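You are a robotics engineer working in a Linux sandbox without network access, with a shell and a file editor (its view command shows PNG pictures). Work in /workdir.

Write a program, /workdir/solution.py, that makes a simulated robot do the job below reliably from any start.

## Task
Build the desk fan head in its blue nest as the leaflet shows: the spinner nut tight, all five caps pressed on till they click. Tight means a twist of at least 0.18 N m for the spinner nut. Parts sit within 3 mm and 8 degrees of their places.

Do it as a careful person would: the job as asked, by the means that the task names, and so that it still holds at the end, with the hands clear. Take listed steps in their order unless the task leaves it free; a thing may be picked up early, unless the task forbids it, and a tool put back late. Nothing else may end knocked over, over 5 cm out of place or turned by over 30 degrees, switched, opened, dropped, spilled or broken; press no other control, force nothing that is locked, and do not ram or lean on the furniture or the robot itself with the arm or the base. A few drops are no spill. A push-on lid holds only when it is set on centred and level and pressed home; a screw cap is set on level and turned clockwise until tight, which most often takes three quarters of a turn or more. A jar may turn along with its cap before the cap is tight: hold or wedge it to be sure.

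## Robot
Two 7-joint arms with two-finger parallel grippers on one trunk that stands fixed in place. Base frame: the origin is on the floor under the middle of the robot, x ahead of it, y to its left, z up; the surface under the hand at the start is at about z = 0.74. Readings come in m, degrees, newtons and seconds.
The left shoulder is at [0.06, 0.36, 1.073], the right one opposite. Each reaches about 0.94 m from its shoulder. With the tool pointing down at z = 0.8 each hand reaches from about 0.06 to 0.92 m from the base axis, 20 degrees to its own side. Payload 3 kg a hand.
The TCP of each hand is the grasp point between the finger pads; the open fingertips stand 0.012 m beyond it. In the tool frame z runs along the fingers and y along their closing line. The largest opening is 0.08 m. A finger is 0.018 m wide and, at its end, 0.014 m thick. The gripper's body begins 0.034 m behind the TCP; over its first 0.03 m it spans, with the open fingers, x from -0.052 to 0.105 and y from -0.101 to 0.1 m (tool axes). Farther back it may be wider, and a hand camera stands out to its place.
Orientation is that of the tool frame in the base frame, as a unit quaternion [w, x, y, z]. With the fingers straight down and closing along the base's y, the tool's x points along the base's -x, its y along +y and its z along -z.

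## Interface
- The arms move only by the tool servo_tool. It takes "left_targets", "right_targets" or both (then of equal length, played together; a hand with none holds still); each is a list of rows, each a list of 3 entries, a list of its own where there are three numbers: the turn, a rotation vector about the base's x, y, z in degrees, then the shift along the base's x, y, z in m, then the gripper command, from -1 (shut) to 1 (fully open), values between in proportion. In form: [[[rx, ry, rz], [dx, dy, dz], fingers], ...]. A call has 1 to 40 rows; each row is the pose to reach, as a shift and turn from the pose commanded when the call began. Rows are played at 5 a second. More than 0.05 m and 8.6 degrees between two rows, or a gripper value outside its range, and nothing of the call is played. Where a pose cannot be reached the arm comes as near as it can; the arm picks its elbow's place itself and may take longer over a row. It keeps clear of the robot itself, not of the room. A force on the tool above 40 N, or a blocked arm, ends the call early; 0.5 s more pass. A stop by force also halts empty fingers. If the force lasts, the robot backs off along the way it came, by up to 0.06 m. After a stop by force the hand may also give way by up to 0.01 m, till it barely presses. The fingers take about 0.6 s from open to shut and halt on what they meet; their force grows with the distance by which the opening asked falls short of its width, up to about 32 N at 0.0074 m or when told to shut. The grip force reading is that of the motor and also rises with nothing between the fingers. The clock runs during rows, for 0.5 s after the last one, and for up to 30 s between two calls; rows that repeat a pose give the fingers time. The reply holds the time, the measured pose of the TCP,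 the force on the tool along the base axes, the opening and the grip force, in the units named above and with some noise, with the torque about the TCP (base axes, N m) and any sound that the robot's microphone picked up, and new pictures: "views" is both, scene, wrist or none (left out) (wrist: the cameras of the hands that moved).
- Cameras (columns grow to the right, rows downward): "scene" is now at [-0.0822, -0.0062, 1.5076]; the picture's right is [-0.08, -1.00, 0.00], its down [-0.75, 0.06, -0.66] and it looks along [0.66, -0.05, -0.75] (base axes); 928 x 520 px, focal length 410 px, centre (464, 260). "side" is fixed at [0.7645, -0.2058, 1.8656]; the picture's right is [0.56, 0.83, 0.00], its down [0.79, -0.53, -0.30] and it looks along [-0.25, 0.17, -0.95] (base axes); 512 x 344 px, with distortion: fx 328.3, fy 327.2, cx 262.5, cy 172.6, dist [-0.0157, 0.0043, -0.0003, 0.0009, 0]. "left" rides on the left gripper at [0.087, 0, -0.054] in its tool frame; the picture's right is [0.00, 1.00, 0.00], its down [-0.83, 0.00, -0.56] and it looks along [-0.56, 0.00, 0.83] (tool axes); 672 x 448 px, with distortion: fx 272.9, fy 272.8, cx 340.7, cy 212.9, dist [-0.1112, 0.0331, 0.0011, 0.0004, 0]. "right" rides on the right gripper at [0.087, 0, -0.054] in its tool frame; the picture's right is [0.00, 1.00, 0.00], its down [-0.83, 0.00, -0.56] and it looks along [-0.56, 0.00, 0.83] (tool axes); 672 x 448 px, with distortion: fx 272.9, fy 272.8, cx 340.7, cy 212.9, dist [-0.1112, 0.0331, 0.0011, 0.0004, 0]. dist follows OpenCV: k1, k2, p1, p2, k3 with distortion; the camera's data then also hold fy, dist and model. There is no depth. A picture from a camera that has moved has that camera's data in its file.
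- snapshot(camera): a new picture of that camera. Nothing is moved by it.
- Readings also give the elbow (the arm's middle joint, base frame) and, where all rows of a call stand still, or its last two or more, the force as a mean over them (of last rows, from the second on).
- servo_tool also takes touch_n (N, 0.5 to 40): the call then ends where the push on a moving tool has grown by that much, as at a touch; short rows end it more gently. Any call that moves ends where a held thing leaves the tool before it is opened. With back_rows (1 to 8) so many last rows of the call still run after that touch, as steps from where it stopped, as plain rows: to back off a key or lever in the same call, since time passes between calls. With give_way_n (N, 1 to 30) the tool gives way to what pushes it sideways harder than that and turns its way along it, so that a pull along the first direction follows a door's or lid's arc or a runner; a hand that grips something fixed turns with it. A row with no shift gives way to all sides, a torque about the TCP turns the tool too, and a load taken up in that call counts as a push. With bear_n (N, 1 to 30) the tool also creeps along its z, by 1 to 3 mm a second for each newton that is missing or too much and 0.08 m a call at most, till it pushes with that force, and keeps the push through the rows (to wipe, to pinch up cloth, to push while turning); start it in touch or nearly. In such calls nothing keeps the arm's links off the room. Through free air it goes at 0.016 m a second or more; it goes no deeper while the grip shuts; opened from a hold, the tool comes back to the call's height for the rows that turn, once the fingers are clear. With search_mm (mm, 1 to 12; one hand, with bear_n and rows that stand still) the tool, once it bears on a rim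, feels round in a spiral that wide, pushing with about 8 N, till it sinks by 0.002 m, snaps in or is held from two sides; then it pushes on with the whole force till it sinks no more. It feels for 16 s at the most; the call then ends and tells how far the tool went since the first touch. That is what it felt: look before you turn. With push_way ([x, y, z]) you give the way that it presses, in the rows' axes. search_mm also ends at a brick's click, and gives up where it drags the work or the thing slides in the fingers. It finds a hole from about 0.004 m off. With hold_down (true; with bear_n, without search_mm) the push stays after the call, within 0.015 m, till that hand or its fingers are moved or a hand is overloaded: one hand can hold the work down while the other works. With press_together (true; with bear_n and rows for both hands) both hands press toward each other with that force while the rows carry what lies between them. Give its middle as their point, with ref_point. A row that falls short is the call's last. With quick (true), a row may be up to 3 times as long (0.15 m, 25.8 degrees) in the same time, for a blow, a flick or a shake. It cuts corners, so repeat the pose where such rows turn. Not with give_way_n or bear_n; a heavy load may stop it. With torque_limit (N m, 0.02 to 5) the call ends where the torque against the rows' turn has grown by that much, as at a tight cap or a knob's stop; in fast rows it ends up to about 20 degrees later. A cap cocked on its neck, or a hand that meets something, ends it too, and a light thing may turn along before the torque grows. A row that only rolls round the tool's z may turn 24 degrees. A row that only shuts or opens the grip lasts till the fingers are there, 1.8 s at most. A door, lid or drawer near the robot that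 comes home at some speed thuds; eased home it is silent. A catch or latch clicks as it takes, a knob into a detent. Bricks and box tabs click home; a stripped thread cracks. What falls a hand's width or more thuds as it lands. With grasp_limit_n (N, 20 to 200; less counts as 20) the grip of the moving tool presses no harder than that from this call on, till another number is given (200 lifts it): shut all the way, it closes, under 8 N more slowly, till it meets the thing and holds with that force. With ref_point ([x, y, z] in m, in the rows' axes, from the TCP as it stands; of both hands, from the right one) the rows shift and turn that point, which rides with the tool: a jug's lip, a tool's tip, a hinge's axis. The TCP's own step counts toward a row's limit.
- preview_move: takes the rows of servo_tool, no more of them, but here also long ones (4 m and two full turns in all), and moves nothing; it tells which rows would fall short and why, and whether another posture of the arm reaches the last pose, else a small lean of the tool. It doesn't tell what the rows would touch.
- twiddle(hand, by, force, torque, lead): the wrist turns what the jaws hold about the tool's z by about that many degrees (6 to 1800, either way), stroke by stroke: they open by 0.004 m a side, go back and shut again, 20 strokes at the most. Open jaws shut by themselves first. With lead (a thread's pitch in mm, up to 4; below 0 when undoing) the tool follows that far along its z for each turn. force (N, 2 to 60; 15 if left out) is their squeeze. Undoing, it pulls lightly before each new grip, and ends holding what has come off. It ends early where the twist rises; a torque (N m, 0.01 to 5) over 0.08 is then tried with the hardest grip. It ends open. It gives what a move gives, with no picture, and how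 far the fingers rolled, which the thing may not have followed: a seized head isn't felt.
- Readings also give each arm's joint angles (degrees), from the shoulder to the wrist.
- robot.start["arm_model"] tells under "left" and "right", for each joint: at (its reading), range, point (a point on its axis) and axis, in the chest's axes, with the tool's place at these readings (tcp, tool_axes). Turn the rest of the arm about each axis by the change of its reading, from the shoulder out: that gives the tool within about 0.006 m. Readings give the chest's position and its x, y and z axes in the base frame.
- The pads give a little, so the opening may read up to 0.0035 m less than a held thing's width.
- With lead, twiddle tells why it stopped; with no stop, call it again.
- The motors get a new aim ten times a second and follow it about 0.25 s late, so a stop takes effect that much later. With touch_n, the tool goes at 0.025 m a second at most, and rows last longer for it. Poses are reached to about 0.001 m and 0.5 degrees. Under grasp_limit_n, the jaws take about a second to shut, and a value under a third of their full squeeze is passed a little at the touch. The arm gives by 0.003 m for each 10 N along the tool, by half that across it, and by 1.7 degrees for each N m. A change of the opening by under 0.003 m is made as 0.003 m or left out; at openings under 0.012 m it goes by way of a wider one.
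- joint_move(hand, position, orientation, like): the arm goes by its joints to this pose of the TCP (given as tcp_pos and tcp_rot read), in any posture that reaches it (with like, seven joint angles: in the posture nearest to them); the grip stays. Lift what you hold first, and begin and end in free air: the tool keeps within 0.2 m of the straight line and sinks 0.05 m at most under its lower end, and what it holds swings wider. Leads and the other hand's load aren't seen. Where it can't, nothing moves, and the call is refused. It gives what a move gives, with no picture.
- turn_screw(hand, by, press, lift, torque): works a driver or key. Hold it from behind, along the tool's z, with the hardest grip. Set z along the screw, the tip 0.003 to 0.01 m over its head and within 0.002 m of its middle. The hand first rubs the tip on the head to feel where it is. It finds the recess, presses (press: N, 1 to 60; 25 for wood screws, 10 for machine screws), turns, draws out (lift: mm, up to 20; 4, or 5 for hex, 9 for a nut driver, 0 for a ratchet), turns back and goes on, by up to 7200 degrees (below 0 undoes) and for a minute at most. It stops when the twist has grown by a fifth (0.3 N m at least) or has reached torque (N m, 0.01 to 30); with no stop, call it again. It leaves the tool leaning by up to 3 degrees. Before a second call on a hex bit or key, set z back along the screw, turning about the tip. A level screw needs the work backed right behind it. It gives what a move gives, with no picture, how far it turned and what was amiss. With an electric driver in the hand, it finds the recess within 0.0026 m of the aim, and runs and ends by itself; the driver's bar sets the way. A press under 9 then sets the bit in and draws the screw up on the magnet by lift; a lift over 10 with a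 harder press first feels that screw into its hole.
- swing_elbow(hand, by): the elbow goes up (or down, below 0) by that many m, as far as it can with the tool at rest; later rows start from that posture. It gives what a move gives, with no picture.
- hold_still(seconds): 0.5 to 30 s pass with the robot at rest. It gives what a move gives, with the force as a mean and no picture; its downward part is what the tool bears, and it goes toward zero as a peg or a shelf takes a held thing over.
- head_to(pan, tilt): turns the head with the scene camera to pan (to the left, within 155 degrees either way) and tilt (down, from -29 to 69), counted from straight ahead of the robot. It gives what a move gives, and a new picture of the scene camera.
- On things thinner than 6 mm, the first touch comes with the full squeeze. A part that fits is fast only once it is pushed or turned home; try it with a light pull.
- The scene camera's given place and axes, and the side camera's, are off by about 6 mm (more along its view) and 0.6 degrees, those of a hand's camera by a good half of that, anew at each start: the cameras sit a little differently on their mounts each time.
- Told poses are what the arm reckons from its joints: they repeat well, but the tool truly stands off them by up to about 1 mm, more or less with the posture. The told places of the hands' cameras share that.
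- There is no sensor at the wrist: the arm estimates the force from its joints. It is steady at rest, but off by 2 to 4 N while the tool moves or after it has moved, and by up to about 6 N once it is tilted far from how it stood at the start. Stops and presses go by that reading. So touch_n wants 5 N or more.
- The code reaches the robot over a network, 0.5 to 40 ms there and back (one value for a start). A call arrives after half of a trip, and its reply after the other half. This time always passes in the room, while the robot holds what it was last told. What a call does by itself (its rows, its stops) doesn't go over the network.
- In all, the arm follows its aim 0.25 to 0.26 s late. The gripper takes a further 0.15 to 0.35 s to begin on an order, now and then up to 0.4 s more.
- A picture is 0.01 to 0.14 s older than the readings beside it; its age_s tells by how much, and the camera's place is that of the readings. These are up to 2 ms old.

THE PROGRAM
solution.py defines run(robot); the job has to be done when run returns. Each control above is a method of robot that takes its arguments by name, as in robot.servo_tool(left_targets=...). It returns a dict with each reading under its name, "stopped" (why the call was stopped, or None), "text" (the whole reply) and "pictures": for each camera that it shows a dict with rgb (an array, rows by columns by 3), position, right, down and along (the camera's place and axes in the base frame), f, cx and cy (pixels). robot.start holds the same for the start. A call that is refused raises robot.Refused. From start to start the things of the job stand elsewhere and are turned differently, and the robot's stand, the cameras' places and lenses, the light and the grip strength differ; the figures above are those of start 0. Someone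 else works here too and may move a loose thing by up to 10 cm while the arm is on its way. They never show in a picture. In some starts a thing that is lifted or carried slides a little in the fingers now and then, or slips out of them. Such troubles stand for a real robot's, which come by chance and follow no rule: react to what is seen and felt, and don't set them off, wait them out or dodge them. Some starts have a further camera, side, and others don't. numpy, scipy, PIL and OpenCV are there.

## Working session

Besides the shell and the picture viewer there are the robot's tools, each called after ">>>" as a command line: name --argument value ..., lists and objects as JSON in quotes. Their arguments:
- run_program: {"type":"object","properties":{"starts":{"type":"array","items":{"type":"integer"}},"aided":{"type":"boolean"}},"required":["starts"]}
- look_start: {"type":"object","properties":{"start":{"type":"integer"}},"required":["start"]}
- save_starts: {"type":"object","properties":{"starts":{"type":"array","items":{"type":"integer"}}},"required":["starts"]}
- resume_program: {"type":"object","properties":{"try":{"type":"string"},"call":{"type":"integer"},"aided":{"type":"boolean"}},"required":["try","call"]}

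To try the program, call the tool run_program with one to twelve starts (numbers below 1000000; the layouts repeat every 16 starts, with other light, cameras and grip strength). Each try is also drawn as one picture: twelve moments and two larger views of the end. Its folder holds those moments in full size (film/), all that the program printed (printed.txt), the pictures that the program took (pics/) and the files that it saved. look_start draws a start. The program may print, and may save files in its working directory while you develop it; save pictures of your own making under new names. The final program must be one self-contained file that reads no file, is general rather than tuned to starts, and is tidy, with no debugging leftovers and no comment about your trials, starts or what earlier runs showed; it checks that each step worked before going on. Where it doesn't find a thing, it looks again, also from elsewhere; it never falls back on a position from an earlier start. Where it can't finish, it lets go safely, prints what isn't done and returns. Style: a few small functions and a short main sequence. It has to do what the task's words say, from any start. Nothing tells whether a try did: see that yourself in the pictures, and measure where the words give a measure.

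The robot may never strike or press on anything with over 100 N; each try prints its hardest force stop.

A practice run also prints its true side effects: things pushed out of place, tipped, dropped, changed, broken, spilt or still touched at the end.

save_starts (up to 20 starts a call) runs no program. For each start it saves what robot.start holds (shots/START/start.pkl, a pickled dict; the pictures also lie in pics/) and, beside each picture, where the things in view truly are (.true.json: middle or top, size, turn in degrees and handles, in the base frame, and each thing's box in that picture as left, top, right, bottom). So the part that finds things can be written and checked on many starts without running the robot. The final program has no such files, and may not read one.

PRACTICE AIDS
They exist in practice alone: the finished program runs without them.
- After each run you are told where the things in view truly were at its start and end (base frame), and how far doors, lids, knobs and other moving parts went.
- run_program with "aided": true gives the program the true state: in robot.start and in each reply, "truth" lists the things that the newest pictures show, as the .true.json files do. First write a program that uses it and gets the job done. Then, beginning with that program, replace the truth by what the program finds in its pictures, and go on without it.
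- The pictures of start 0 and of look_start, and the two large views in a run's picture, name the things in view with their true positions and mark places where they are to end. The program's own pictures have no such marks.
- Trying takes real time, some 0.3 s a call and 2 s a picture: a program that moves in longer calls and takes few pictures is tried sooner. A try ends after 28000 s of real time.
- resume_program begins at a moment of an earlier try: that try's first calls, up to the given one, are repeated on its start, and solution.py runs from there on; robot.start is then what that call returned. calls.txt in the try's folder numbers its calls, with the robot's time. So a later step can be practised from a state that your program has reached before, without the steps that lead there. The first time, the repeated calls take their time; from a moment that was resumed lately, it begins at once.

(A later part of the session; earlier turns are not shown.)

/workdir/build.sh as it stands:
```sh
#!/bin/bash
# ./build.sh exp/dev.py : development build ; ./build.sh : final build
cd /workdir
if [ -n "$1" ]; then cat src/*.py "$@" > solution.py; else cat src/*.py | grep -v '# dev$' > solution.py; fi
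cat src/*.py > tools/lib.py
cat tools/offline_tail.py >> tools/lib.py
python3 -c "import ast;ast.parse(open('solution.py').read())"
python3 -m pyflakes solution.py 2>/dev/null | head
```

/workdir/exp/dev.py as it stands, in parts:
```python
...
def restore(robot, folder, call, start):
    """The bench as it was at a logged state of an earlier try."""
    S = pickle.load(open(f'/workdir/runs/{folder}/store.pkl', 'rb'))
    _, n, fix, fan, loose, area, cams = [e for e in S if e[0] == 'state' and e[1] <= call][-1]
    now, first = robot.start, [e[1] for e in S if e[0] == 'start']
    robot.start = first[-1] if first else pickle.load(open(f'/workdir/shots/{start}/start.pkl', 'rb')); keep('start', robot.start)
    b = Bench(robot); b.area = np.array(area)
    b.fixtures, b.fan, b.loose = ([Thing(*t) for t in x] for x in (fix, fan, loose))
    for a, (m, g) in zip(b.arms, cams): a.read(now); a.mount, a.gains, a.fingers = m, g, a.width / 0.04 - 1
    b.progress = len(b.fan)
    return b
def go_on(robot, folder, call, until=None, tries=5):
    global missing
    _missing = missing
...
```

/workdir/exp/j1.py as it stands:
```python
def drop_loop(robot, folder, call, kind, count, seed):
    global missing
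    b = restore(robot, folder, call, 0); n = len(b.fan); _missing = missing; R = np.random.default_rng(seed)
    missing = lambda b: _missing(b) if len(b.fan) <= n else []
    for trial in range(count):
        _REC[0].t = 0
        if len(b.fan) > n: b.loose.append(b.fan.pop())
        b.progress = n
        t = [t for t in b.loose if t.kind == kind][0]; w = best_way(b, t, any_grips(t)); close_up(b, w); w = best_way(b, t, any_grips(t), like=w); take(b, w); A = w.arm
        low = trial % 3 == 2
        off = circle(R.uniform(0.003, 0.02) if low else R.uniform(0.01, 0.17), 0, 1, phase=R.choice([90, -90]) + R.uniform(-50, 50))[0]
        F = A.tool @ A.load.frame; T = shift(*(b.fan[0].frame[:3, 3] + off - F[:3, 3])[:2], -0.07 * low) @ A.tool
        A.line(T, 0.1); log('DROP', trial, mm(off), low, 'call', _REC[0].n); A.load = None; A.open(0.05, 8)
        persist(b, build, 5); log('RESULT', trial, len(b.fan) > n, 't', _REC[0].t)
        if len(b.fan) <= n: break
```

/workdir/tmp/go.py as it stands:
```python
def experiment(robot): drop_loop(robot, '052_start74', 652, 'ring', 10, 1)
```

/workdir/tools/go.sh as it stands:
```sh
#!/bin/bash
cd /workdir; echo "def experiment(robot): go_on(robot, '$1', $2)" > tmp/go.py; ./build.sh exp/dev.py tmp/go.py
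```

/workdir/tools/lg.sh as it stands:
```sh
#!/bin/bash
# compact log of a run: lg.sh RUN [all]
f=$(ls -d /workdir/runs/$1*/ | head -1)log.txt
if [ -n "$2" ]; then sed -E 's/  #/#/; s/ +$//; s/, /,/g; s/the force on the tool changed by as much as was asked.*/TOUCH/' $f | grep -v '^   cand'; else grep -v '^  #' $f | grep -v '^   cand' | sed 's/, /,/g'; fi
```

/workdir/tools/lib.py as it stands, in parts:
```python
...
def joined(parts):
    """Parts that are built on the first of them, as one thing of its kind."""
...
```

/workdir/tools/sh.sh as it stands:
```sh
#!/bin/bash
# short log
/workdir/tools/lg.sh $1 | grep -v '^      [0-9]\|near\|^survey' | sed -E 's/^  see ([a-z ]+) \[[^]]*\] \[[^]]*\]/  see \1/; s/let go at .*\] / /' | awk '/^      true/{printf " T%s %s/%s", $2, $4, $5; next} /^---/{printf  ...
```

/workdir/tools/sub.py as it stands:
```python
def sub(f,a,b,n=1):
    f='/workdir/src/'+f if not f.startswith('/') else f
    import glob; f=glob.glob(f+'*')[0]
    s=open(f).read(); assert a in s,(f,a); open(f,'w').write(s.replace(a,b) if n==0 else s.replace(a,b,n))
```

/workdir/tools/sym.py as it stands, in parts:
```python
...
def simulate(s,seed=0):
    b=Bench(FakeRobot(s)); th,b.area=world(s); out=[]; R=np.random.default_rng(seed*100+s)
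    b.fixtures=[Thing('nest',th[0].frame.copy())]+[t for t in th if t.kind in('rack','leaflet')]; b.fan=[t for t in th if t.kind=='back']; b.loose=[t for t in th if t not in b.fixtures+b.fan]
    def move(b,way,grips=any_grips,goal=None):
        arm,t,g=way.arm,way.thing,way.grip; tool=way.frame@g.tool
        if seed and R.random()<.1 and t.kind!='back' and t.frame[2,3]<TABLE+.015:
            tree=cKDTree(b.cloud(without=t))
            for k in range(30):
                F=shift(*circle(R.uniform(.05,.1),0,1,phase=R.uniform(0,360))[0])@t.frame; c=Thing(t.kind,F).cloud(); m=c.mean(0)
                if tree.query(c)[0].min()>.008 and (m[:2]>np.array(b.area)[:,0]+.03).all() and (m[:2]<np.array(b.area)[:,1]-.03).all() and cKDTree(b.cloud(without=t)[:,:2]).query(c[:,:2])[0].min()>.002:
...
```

```bash
cd /workdir; tools/lg.sh 055 | grep "^DROP\|askew\|FAILED\|RESULT\|Error\|^PUT\|searched" | cut -c1-120
```

```text
DROP 0 [-53.5,-74.7,0.0] False call 23
  askew ring [635.9,-129.2,802.0] [-7.8,-9.6,44.9] 0.7
PUT ring [778.2,-484.4,770.5] [-169.7,0.1,-180.0]
RESULT 0 True t 1452.3
DROP 1 [-52.2,-153.1,0.0] False call 137
  askew ring [607.3,-215.0,778.9] [89.6,-26.5,-5.3] 0.9
PUT ring [713.1,-557.0,771.7] [82.9,-0.4,-180.0]
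RESULT 1 True t 1659.9
DROP 2 [1.6,10.1,0.0] True call 256
  askew ring [660.0,-60.9,847.2] [0.4,-2.0,6.8] 0.64
RESULT 2 True t 1803.6
DROP 3 [-71.9,-66.5,0.0] False call 338
  askew ring [579.2,-123.6,791.5] [2.8,-32.8,13.8] 0.85
PUT ring [688.6,299.9,771.1] [-130.8,0.3,-179.1]
RESULT 3 True t 2006.1
DROP 4 [-38.2,-124.8,0.0] False call 455
  askew ring [578.4,-130.1,788.6] [18.3,-33.7,8.7] 0.8
PUT ring [724.7,323.2,770.4] [19.6,0.2,179.9]
RESULT 4 True t 2217.1
DROP 5 [-5.5,-15.4,0.0] True call 574
  askew ring [644.8,-77.7,827.9] [1.5,-7.5,5.2] 0.73
RESULT 5 True t 2369.0
DROP 6 [-13.9,-81.4,0.0] False call 656
  askew ring [781.9,-196.2,744.5] [-16.0,0.4,-3.6] 0.84
RESULT 6 True t 2519.8
DROP 7 [17.2,38.9,0.0] False call 737
  askew ring [698.4,-47.9,801.5] [101.1,11.8,45.4] 0.8
PUT ring [749.0,327.2,772.6] [-0.8,-18.3,-179.8]
RESULT 7 True t 2718.6
DROP 8 [0.4,15.8,0.0] True call 854
  askew ring [665.6,-62.7,827.5] [-1.2,10.5,-2.5] 0.74
RESULT 8 True t 2872.4
DROP 9 [-120.4,115.6,0.0] False call 936
  askew ring [548.2,34.7,789.4] [96.4,15.0,-11.4] 0.85
RESULT 9 True t 3018.2
```

```bash
cd /workdir; echo "def experiment(robot): drop_loop(robot, '052_start74', 690, 'guard', 10, 2)" > tmp/go.py; ./build.sh exp/dev.py exp/j1.py tmp/go.py
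```

```text
(no output)
```

>>> resume_program --try "052_start74" --call 690 --aided true

```text
start 74: the program ran to its end; ended at 1935 s after 313 calls; force stops 0; side effects: none; picture: runs/056_start74/film.png
truly, at the start (base frame, m): spacer ring middle [0.793, -0.048, 0.744], turned -33.0 degrees; impeller hub middle [0.738, -0.511, 0.746], turned -85.0 degrees; fan blade middle [0.522, 0.315, 0.769], turned 0.0 degrees; fan blade middle [0.644, 0.063, 0.748], turned -17.0 degrees; fan blade middle [0.521, 0.215, 0.769], turned 0.0 degrees; fan blade middle [0.613, 0.356, 0.748], turned -62.0 degrees; fan blade middle [0.504, 0.385, 0.748], turned -3.0 degrees; fan blade middle [0.522, 0.065, 0.769], turned 0.0 degrees; clamp disc middle [0.553, -0.406, 0.744], turned -170.0 degrees; rim ring middle [0.728, 0.207, 0.755], turned -87.0 degrees; wire front guard middle [0.724, -0.345, 0.759], turned -83.0 degrees; spinner nut middle [0.478, -0.515, 0.748], turned 171.0 degrees; stud cap middle [0.598, 0.214, 0.747], turned 106.0 degrees; stud cap middle [0.506, -0.337, 0.747], turned 94.0 degrees; stud cap middle [0.758, 0.044, 0.747], turned -140.0 degrees; stud cap middle [0.568, -0.491, 0.747], turned -168.0 degrees
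truly, at the end (base frame, m): impeller hub middle [0.655, -0.07, 0.813], turned -149.0 degrees; fan blade middle [0.656, -0.114, 0.826], turned -89.0 degrees; fan blade middle [0.618, -0.093, 0.826], turned -149.0 degrees; fan blade middle [0.617, -0.049, 0.826], turned 151.0 degrees; fan blade middle [0.693, -0.092, 0.826], turned -29.0 degrees; fan blade middle [0.655, -0.027, 0.826], turned 91.0 degrees; fan blade middle [0.692, -0.048, 0.826], turned 31.0 degrees; clamp disc middle [0.655, -0.07, 0.837], turned -9.0 degrees; rim ring middle [0.655, -0.07, 0.829], turned -89.0 degrees; wire front guard middle [0.61, 0.14, 0.759], turned 113.0 degrees; spinner nut middle [0.655, -0.07, 0.85], turned -13.0 degrees; stud cap middle [0.598, 0.214, 0.747], turned 106.0 degrees; stud cap middle [0.506, -0.337, 0.747], turned 94.0 degrees; stud cap middle [0.758, 0.044, 0.747], turned -140.0 degrees; stud cap middle [0.568, -0.491, 0.747], turned -168.0 degrees; centre cap middle [0.794, -0.143, 0.745], turned 115.0 degrees
the fingers did not get hold of the guard
the fingers did not get hold of the guard
the fingers did not get hold of the guard
the fingers did not get hold of the guard
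the fingers did not get hold of the guard
```

```bash
cd /workdir; tools/lg.sh 056 | grep -A1 "^DROP\|askew\|FAILED\|RESULT\|Error\|^PUT\|searched" | grep "^DROP\|askew\|FAILED\|RESULT\|Error\|^PUT\|searched\|true" | cut -c1-120
```

```text
DROP 0 [-27.0,44.3,0.0] False call 23
  askew guard [614.1,140.4,771.9] [23.9,18.1,2.8] 0.75
      true [0.3,0.6,-32.3] tilt 161 18
FAILED the fingers did not get hold of the guard
  askew guard [614.6,140.7,772.6] [24.0,17.9,3.7] 0.77
      true [-0.1,0.3,-33.1] tilt 161 18
FAILED the fingers did not get hold of the guard
  askew guard [614.2,140.7,772.4] [24.0,17.9,3.8] 0.77
      true [0.2,0.1,-32.8] tilt 161 18
FAILED the fingers did not get hold of the guard
  askew guard [614.4,140.9,772.2] [112.8,-3.5,17.7] 0.74
      true [0.0,0.2,-32.7] tilt 161 18
FAILED the fingers did not get hold of the guard
  askew guard [614.4,140.7,773.0] [112.8,-3.6,18.1] 0.78
      true [0.2,-0.3,-33.4] tilt 161 18
FAILED the fingers did not get hold of the guard
RESULT 0 False t 1934.9
```

```bash
cd /workdir; sed -i 's/-0.07 \* low) @ A.tool/-0.07 * (low or kind == "guard")) @ A.tool/; s/low = trial % 3 == 2/low = trial % 2 == 0/' exp/j1.py; echo "def experiment(robot): drop_loop(robot, '052_start74', 690, 'guard', 10, 3)" > tmp/go.py; ./build.sh exp/dev.py exp/j1.py tmp/go.py
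```

```text
(no output)
```

>>> resume_program --try "052_start74" --call 690 --aided true

```text
start 74: the program ran to its end; ended at 3200 s after 1116 calls; force stops 0; side effects: none; picture: runs/057_start74/film.png
truly, at the start (base frame, m): spacer ring middle [0.793, -0.048, 0.744], turned -33.0 degrees; impeller hub middle [0.738, -0.511, 0.746], turned -85.0 degrees; fan blade middle [0.522, 0.315, 0.769], turned 0.0 degrees; fan blade middle [0.644, 0.063, 0.748], turned -17.0 degrees; fan blade middle [0.521, 0.215, 0.769], turned 0.0 degrees; fan blade middle [0.613, 0.356, 0.748], turned -62.0 degrees; fan blade middle [0.504, 0.385, 0.748], turned -3.0 degrees; fan blade middle [0.522, 0.065, 0.769], turned 0.0 degrees; clamp disc middle [0.553, -0.406, 0.744], turned -170.0 degrees; rim ring middle [0.728, 0.207, 0.755], turned -87.0 degrees; wire front guard middle [0.724, -0.345, 0.759], turned -83.0 degrees; spinner nut middle [0.478, -0.515, 0.748], turned 171.0 degrees; stud cap middle [0.598, 0.214, 0.747], turned 106.0 degrees; stud cap middle [0.506, -0.337, 0.747], turned 94.0 degrees; stud cap middle [0.758, 0.044, 0.747], turned -140.0 degrees; stud cap middle [0.568, -0.491, 0.747], turned -168.0 degrees
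truly, at the end (base frame, m): impeller hub middle [0.655, -0.07, 0.813], turned -151.0 degrees; fan blade middle [0.655, -0.114, 0.826], turned -91.0 degrees; fan blade middle [0.618, -0.092, 0.826], turned -151.0 degrees; fan blade middle [0.618, -0.048, 0.826], turned 149.0 degrees; fan blade middle [0.693, -0.093, 0.826], turned -31.0 degrees; fan blade middle [0.656, -0.027, 0.826], turned 89.0 degrees; fan blade middle [0.693, -0.05, 0.826], turned 29.0 degrees; clamp disc middle [0.655, -0.07, 0.837], turned -10.0 degrees; rim ring middle [0.656, -0.07, 0.829], turned -90.0 degrees; wire front guard middle [0.656, -0.07, 0.863], turned 90.0 degrees; spinner nut middle [0.655, -0.07, 0.85], turned -14.0 degrees; stud cap middle [0.598, 0.214, 0.747], turned 106.0 degrees; stud cap middle [0.506, -0.337, 0.747], turned 94.0 degrees; stud cap middle [0.685, 0.004, 0.747], turned -167.0 degrees; stud cap middle [0.568, -0.491, 0.747], turned -168.0 degrees; centre cap middle [0.794, -0.143, 0.745], turned 115.0 degrees
```

```bash
cd /workdir; tools/lg.sh 057 | grep -A1 "^DROP\|askew\|FAILED\|RESULT\|Error\|^PUT\|searched" | grep "^DROP\|askew\|FAILED\|RESULT\|Error\|^PUT\|searched\|true" | cut -c1-120
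```

```text
DROP 0 [-2.2,3.9,0.0] True call 23
  askew guard [655.1,-68.2,842.4] [7.9,0.5,-0.4] 0.7
      true [-0.3,0.1,1.9] tilt 0 1
RESULT 0 True t 1442.8
DROP 1 [67.1,78.3,0.0] False call 107
  askew guard [676.9,14.5,809.7] [59.8,53.1,-19.2] 0.68
      true [-0.4,-0.4,0.5] tilt 55 55
PUT guard [749.9,244.8,775.6] [45.2,0.3,179.9]
RESULT 1 True t 1711.3
DROP 2 [-5.8,-8.6,0.0] True call 254
  askew guard [641.8,-86.3,844.8] [0.7,2.1,-1.0] 0.76
      true [0.4,-0.1,1.5] tilt 2 2
RESULT 2 True t 1857.3
DROP 3 [79.6,99.6,0.0] False call 338
  askew guard [687.5,21.9,806.4] [-12.1,-2.8,-52.0] 0.76
      true [-0.1,-0.5,1.1] tilt 52 52
PUT guard [750.1,244.9,775.7] [90.0,0.3,180.0]
RESULT 3 True t 2166.9
DROP 4 [-1.2,-9.6,0.0] True call 531
  askew guard [653.5,-81.1,848.8] [90.3,6.4,0.5] 0.7
      true [-0.3,-0.4,2.6] tilt 6 6
RESULT 4 True t 2307.4
DROP 5 [41.9,-95.1,0.0] False call 617
  askew guard [695.0,-151.7,810.9] [84.2,-55.6,15.3] 0.74
      true [-0.1,0.3,-0.1] tilt 57 57
PUT guard [810.1,-370.1,776.2] [-15.2,0.2,179.9]
RESULT 5 True t 2520.6
DROP 6 [4.9,-18.6,0.0] True call 736
  askew guard [662.0,-88.1,849.6] [90.6,3.5,2.9] 0.67
      true [-0.1,-0.0,0.8] tilt 4 5
RESULT 6 True t 2660.7
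DROP 7 [43.0,113.5,0.0] False call 820
  askew guard [693.7,20.9,806.7] [97.8,50.2,15.5] 0.77
      true [-0.8,-0.2,0.3] tilt 52 52
PUT guard [749.7,245.0,775.6] [104.9,0.4,-179.8]
RESULT 7 True t 2913.7
DROP 8 [1.0,2.8,0.0] True call 969
  askew guard [654.1,-70.5,844.2] [-0.1,-0.5,0.4] 0.63
      true [1.1,-0.4,0.1] tilt 0 1
RESULT 8 True t 3061.4
DROP 9 [38.0,-46.7,0.0] False call 1054
  askew guard [694.2,-118.9,840.6] [87.3,-8.8,5.2] 0.79
      true [-0.1,0.8,0.9] tilt 10 10
RESULT 9 True t 3200.3
```

```bash
cd /workdir; python3 - <<'E'
import sys; sys.path.insert(0,'tools')
from sub import sub
sub('/workdir/exp/dev.py',"    b.progress = len(b.fan)\n","    b.progress = len(b.fan)\n    for t in b.loose:\n        if t.kind == 'back': b.lifted = joined([t])\n")
sub('/workdir/tools/sym.py',"out=[]; R=","b.area=np.array(b.area); out=[]; R=")
E
tools/go.sh 052_start65 '57, 2, 5'
```

```text
(no output)
```

>>> resume_program --try "052_start65" --call 57 --aided true

```text
start 65: the program ran to its end; ended at 441 s after 172 calls; force stops 0; side effects: none; picture: runs/058_start65/film.png
truly, at the start (base frame, m): spacer ring middle [0.635, -0.235, 0.744], turned 126.0 degrees; impeller hub middle [0.752, -0.407, 0.746], turned 137.0 degrees; fan blade middle [0.621, 0.215, 0.769], turned 0.0 degrees; fan blade middle [0.715, 0.306, 0.748], turned -159.0 degrees; fan blade middle [0.546, -0.054, 0.746], turned 115.0 degrees; fan blade middle [0.685, 0.11, 0.748], turned -69.0 degrees; fan blade middle [0.705, 0.213, 0.748], turned 178.0 degrees; fan blade middle [0.745, -0.039, 0.748], turned -66.0 degrees; clamp disc middle [0.815, -0.603, 0.744], turned 159.0 degrees; rim ring middle [0.86, 0.105, 0.755], turned -93.0 degrees; wire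 front guard middle [0.909, -0.371, 0.759], turned -94.0 degrees; spinner nut middle [0.654, -0.66, 0.748], turned -158.0 degrees; stud cap middle [0.64, -0.15, 0.747], turned -42.0 degrees; stud cap middle [0.887, -0.171, 0.747], turned -71.0 degrees; stud cap middle [0.587, -0.178, 0.747], turned -46.0 degrees; stud cap middle [0.581, -0.363, 0.747], turned -15.0 degrees
truly, at the end (base frame, m): spacer ring middle [0.754, -0.171, 0.802], turned 111.0 degrees; impeller hub middle [0.752, -0.407, 0.746], turned 137.0 degrees; fan blade middle [0.621, 0.215, 0.769], turned 0.0 degrees; fan blade middle [0.715, 0.306, 0.748], turned -159.0 degrees; fan blade middle [0.546, -0.054, 0.746], turned 115.0 degrees; fan blade middle [0.685, 0.11, 0.748], turned -69.0 degrees; fan blade middle [0.705, 0.213, 0.748], turned 178.0 degrees; fan blade middle [0.745, -0.039, 0.748], turned -66.0 degrees; clamp disc middle [0.815, -0.603, 0.744], turned 159.0 degrees; rim ring middle [0.86, 0.105, 0.755], turned -93.0 degrees; wire front guard middle [0.909, -0.371, 0.759], turned -94.0 degrees; spinner nut middle [0.654, -0.66, 0.748], turned -158.0 degrees; stud cap middle [0.64, -0.15, 0.747], turned -42.0 degrees; stud cap middle [0.683, -0.35, 0.747], turned 154.0 degrees; stud cap middle [0.587, -0.178, 0.747], turned -46.0 degrees; stud cap middle [0.581, -0.363, 0.747], turned -15.0 degrees
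[]
```

```bash
cd /workdir; tools/sh.sh 058 | cut -c1-150 | tail -22; tools/go.sh 052_start73 '723, 9, 5'
```

```text
#25 |TAKE back right 0.0 any None lean -0.0
 see back 0.76 0.88 3 [754.1,-170.0,739.3] [0.2,0.0,-0.0] | shut 7.7 [5.2,9.7]
 load back [0.4,-0.3,-0.3] [-0.3,-0.1,-0.2] 0.75 w 7.7 tcp [-0.3,0.2,100.5] [120.4,-0.3,179.9] |PUT lean -0.3 | short 1.0
 lies [697.9,-530.4,730.9] [0.3,-0.1,-0.2] 1.0 1.0
#58 |TAKE stud cap right 2.3 any None lean -24.0
 see stud cap 0.89 0.88 3 [886.0,-170.4,739.0] [0.0,-0.0,0.0] T[1.0,-0.6,1.0] 0/0 | shut 13.3 [11.5,16.0]
 load stud cap [-0.4,0.0,-0.0] [-0.0,0.3,0.0] 0.74 w 13.3 tcp [-0.1,-0.0,16.9] [-179.8,-23.8,180.0] T[-1.3,0.9,1.3] 0/0 |PUT lean -23.8 | short -0.1 T
 lies [683.5,-348.5,739.1] [60.2,-0.1,-0.1] 1.0 1.0
#93 |TAKE back right 0.0 setting nest lean 0.2
 see back 0.75 0.82 3 [698.0,-530.3,731.0] [0.3,-0.1,-0.2] | shut 7.7 [5.2,9.7]
 load back [-0.4,0.5,0.2] [-0.0,0.1,0.2] 0.75 w 7.7 tcp [0.3,-0.4,99.8] [120.3,0.2,180.0]
 load back [-0.1,0.0,-0.0] [0.1,0.0,0.0] 0.8 w 7.7 tcp [0.4,-0.3,99.8] [120.2,0.3,180.0]
 base nest [0.6,-0.9,-0.1] [-0.6,-0.0,-0.0] 0.66 3 0.0 | sink -0.5 [0.6,-0.2]
 seated back [0.3,-0.5,-0.4] [0.5,0.2,-0.1] 0.86
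#130 |TAKE spacer right 1.2 setting back lean 16.0
 see spacer 0.77 0.86 3 [635.8,-235.3,739.7] [0.0,-0.0,0.0] T[-0.8,0.3,-0.2] 0/0 | shut 22.6 [21.5,26.0]
 load spacer [0.8,0.1,-0.1] [0.0,-0.7,-0.0] 0.86 w 22.6 tcp [-0.3,-0.1,16.2] [179.9,15.4,179.8] T[-1.5,-0.2,1.1] 0/1
 load spacer [0.3,0.0,-0.2] [-0.0,-0.0,0.0] 0.79 w 22.6 tcp [-0.6,-0.1,16.3] [179.9,15.3,179.8] T[-1.1,-0.1,1.4] 0/0
 base back [1.5,-0.4,-0.8] [0.5,-0.0,0.0] 0.8 3 0.0 | sink -1.4 [-0.0,0.0]
 seated spacer [-0.7,-0.2,0.2] [0.1,-0.8,0.8] 0.88 T[-0.4,-0.3,-0.1] 0/1
cpu 72 calls 172 t 441
```

>>> resume_program --try "052_start73" --call 723 --aided true

```text
start 73: the program ran to its end; ended at 1509 s after 187 calls; force stops 0; side effects: none; picture: runs/059_start73/film.png
truly, at the start (base frame, m): spacer ring middle [0.583, -0.256, 0.744], turned 87.0 degrees; impeller hub middle [0.548, -0.319, 0.746], turned -20.0 degrees; fan blade middle [0.537, 0.507, 0.748], turned -112.0 degrees; fan blade middle [0.521, 0.315, 0.769], turned 0.0 degrees; fan blade middle [0.462, 0.223, 0.749], turned -94.0 degrees; fan blade middle [0.799, 0.092, 0.748], turned -128.0 degrees; fan blade middle [0.573, 0.161, 0.751], turned -133.0 degrees; fan blade middle [0.497, -0.026, 0.748], turned -3.0 degrees; clamp disc middle [0.735, -0.487, 0.744], turned 7.0 degrees; rim ring middle [0.729, 0.32, 0.755], turned -111.0 degrees; wire front guard middle [0.716, -0.296, 0.759], turned -78.0 degrees; spinner nut middle [0.679, 0.126, 0.748], turned -130.0 degrees; stud cap middle [0.515, -0.088, 0.747], turned 74.0 degrees; stud cap middle [0.568, -0.188, 0.747], turned -15.0 degrees; stud cap middle [0.58, -0.141, 0.747], turned 73.0 degrees; stud cap middle [0.474, -0.415, 0.747], turned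 -73.0 degrees
truly, at the end (base frame, m): spacer ring middle [0.656, -0.02, 0.802], turned -90.0 degrees; impeller hub middle [0.656, -0.02, 0.813], turned -91.0 degrees; fan blade middle [0.693, 0.001, 0.826], turned 29.0 degrees; fan blade middle [0.655, -0.064, 0.826], turned -91.0 degrees; fan blade middle [0.657, 0.023, 0.826], turned 89.0 degrees; fan blade middle [0.617, -0.041, 0.826], turned -151.0 degrees; fan blade middle [0.693, -0.043, 0.826], turned -31.0 degrees; fan blade middle [0.618, 0.002, 0.826], turned 149.0 degrees; clamp disc middle [0.735, -0.487, 0.744], turned 7.0 degrees; rim ring middle [0.729, 0.32, 0.755], turned -111.0 degrees; wire front guard middle [0.716, -0.296, 0.759], turned -78.0 degrees; spinner nut middle [0.679, 0.126, 0.748], turned -130.0 degrees; stud cap middle [0.515, -0.088, 0.747], turned 74.0 degrees; stud cap middle [0.568, -0.188, 0.747], turned -15.0 degrees; stud cap middle [0.58, -0.141, 0.747], turned 73.0 degrees; stud cap middle [0.474, -0.415, 0.747], turned -73.0 degrees
[]
```

```bash
cd /workdir; tools/sh.sh 059 | cut -c1-150 | tail -32
```

```text
#22 |TAKE blade left 30.9 any None lean -48.0
 see blade 0.62 0.52 3 [641.6,476.3,744.0] [-143.0,-89.4,-168.3] T[1.1,0.7,-0.2] 90/91 | shut 44.5 [18.3,52.7] |PUT lean -42.8 | short -0.1 T[0.2,0.8,
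 lies [606.2,449.8,753.1] [-90.4,5.0,135.4] -0.15 -0.93
#58 |TAKE blade left 1.4 any None lean -48.0
 see blade 0.79 0.83 3 [606.9,449.8,753.6] [-90.6,5.2,135.4] T[0.3,1.0,-0.5] 136/135 | shut 12.0 [9.2,30.2]
 load blade [-0.8,4.9,-2.0] [15.6,14.9,46.5] 0.75 w 12.0 tcp [0.1,-0.0,2.4] [-0.2,32.0,0.5] T[0.6,0.9,-2.2] 164/164 |PUT lean 40.9 | short 0.2 T[-0.9,
 lies [638.8,508.2,750.5] [-134.4,17.2,-44.2] 0.58 1.0
#96 |TAKE blade left 0.1 <lambda> rack lean 0.0
 see blade 0.76 0.67 3 [638.6,509.2,749.0] [-134.1,17.1,-44.3] T[-0.9,-0.1,0.8] 47/47 | shut 12.2 [10.0,13.0] | shut 11.5 [10.0,13.0]
 load blade [0.8,-0.0,4.1] [-7.3,-8.5,45.1] 0.72 w 11.5 tcp [4.0,0.1,12.9] [-179.5,6.0,-179.5] T[-0.2,0.9,0.8] 6/6
 load blade [0.1,-0.0,-0.1] [-0.3,0.1,0.4] 0.63 w 11.5 tcp [3.9,0.2,13.1] [-179.1,6.1,-179.1] T[0.3,0.4,0.1] 6/6
 load blade [0.1,0.0,-0.2] [-0.2,0.1,0.1] 0.72 w 11.5 tcp [3.8,0.2,13.3] [-178.9,6.2,-179.0] T[-0.4,0.8,0.5] 0/0
 base rack [0.3,-1.1,0.5] [0.0,-0.0,0.0] 0.68 3 0.2 | sink 4.9 [-0.6,-0.2]
 searched -1.7 [-0.8,0.2]
 seated blade [0.5,0.1,0.0] [-0.2,1.9,-0.4] 0.71 T[-2.2,-0.1,1.0] 2/2
#145 |TAKE blade left 2.1 root hub lean -1.9
 see blade 0.82 0.85 3 [498.0,115.1,761.9] [-0.1,1.8,-0.6] T[-1.3,-0.1,0.2] 2/2 | shut 11.2 [9.2,13.7]
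 load blade [0.4,-0.1,-0.0] [0.0,0.0,-0.4] 0.73 w 11.2 tcp [8.7,-0.1,17.6] [-179.9,-0.1,179.4] T[-1.3,0.0,0.7] 2/2
 load blade [-0.1,-0.1,-0.0] [-0.3,0.1,-0.0] 0.51 w 11.2 tcp [8.7,0.1,17.6] [-179.6,0.0,179.4] T[-1.4,0.3,1.4] 0/0
 base hub [-0.0,-0.3,0.9] [-1.5,-0.0,-0.0] 0.82 3 1.4 | sink 0.0 [-0.3,-0.7]
 seated blade [0.3,0.2,-0.4] [0.1,2.0,0.6] 0.76 T[0.2,0.4,1.5] 2/2
cpu 25 calls 187 t 1509
```

```bash
cd /workdir; ./build.sh exp/dev.py; cp -r src tmp/src_060; cd tools; export OMP_NUM_THREADS=1 OPENBLAS_NUM_THREADS=1; (python3 sym.py 0 0 1 2 3 4 5 6 7 > ../tmp/symA.txt 2>&1 & python3 sym.py 0 8 9 10 11 12 13 14 15 > ../tmp/symB.txt 2>&1; wait); cat ../tmp/symA.txt ../tmp/symB.txt | sed -E 's/->\[[^]]*\]//g' | cut -c1-170
```

```text
0 {b r2.7/-12},{b l4.2},OK 50s
1 {back r0.0},{cap r2.4/24},{b r3.1},{b l3.6},{cap l4.2/-30},OK 88s
2 {b l0.4},OK 42s
3 {b l1.0},{b l3.9/-12},OK 43s
4 {b l4.0/-12},{b l3.7},{b l3.8/-12},OK 86s
5 {back r0.0},{b r1.8/24},{nut r2.8/24},{b l3.6},OK 90s
6 {b r4.2/-12},{b l4.3/-12},{b l8.2/-12},OK 69s
7 {b r3.3},OK 56s
8 {b r3.4},OK 49s
9 {b r3.7},{b l1.8},OK 60s
10 {spacer r4.8/6},{b r5.9/24},OK 58s
11 {b r0.6/-12},{b l2.5},{cap l5.1/-30},OK 50s
12 {back r0.0},{hub r4.1/30},{b l2.5},{b l4.6},OK 65s
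13 {b l1.8/-24},OK 36s
14 {b l0.4},{b r1.6/24},{b l2.8/-12},OK 53s
15 {b r3.2},{b l3.5},{b l3.6},OK 61s
```

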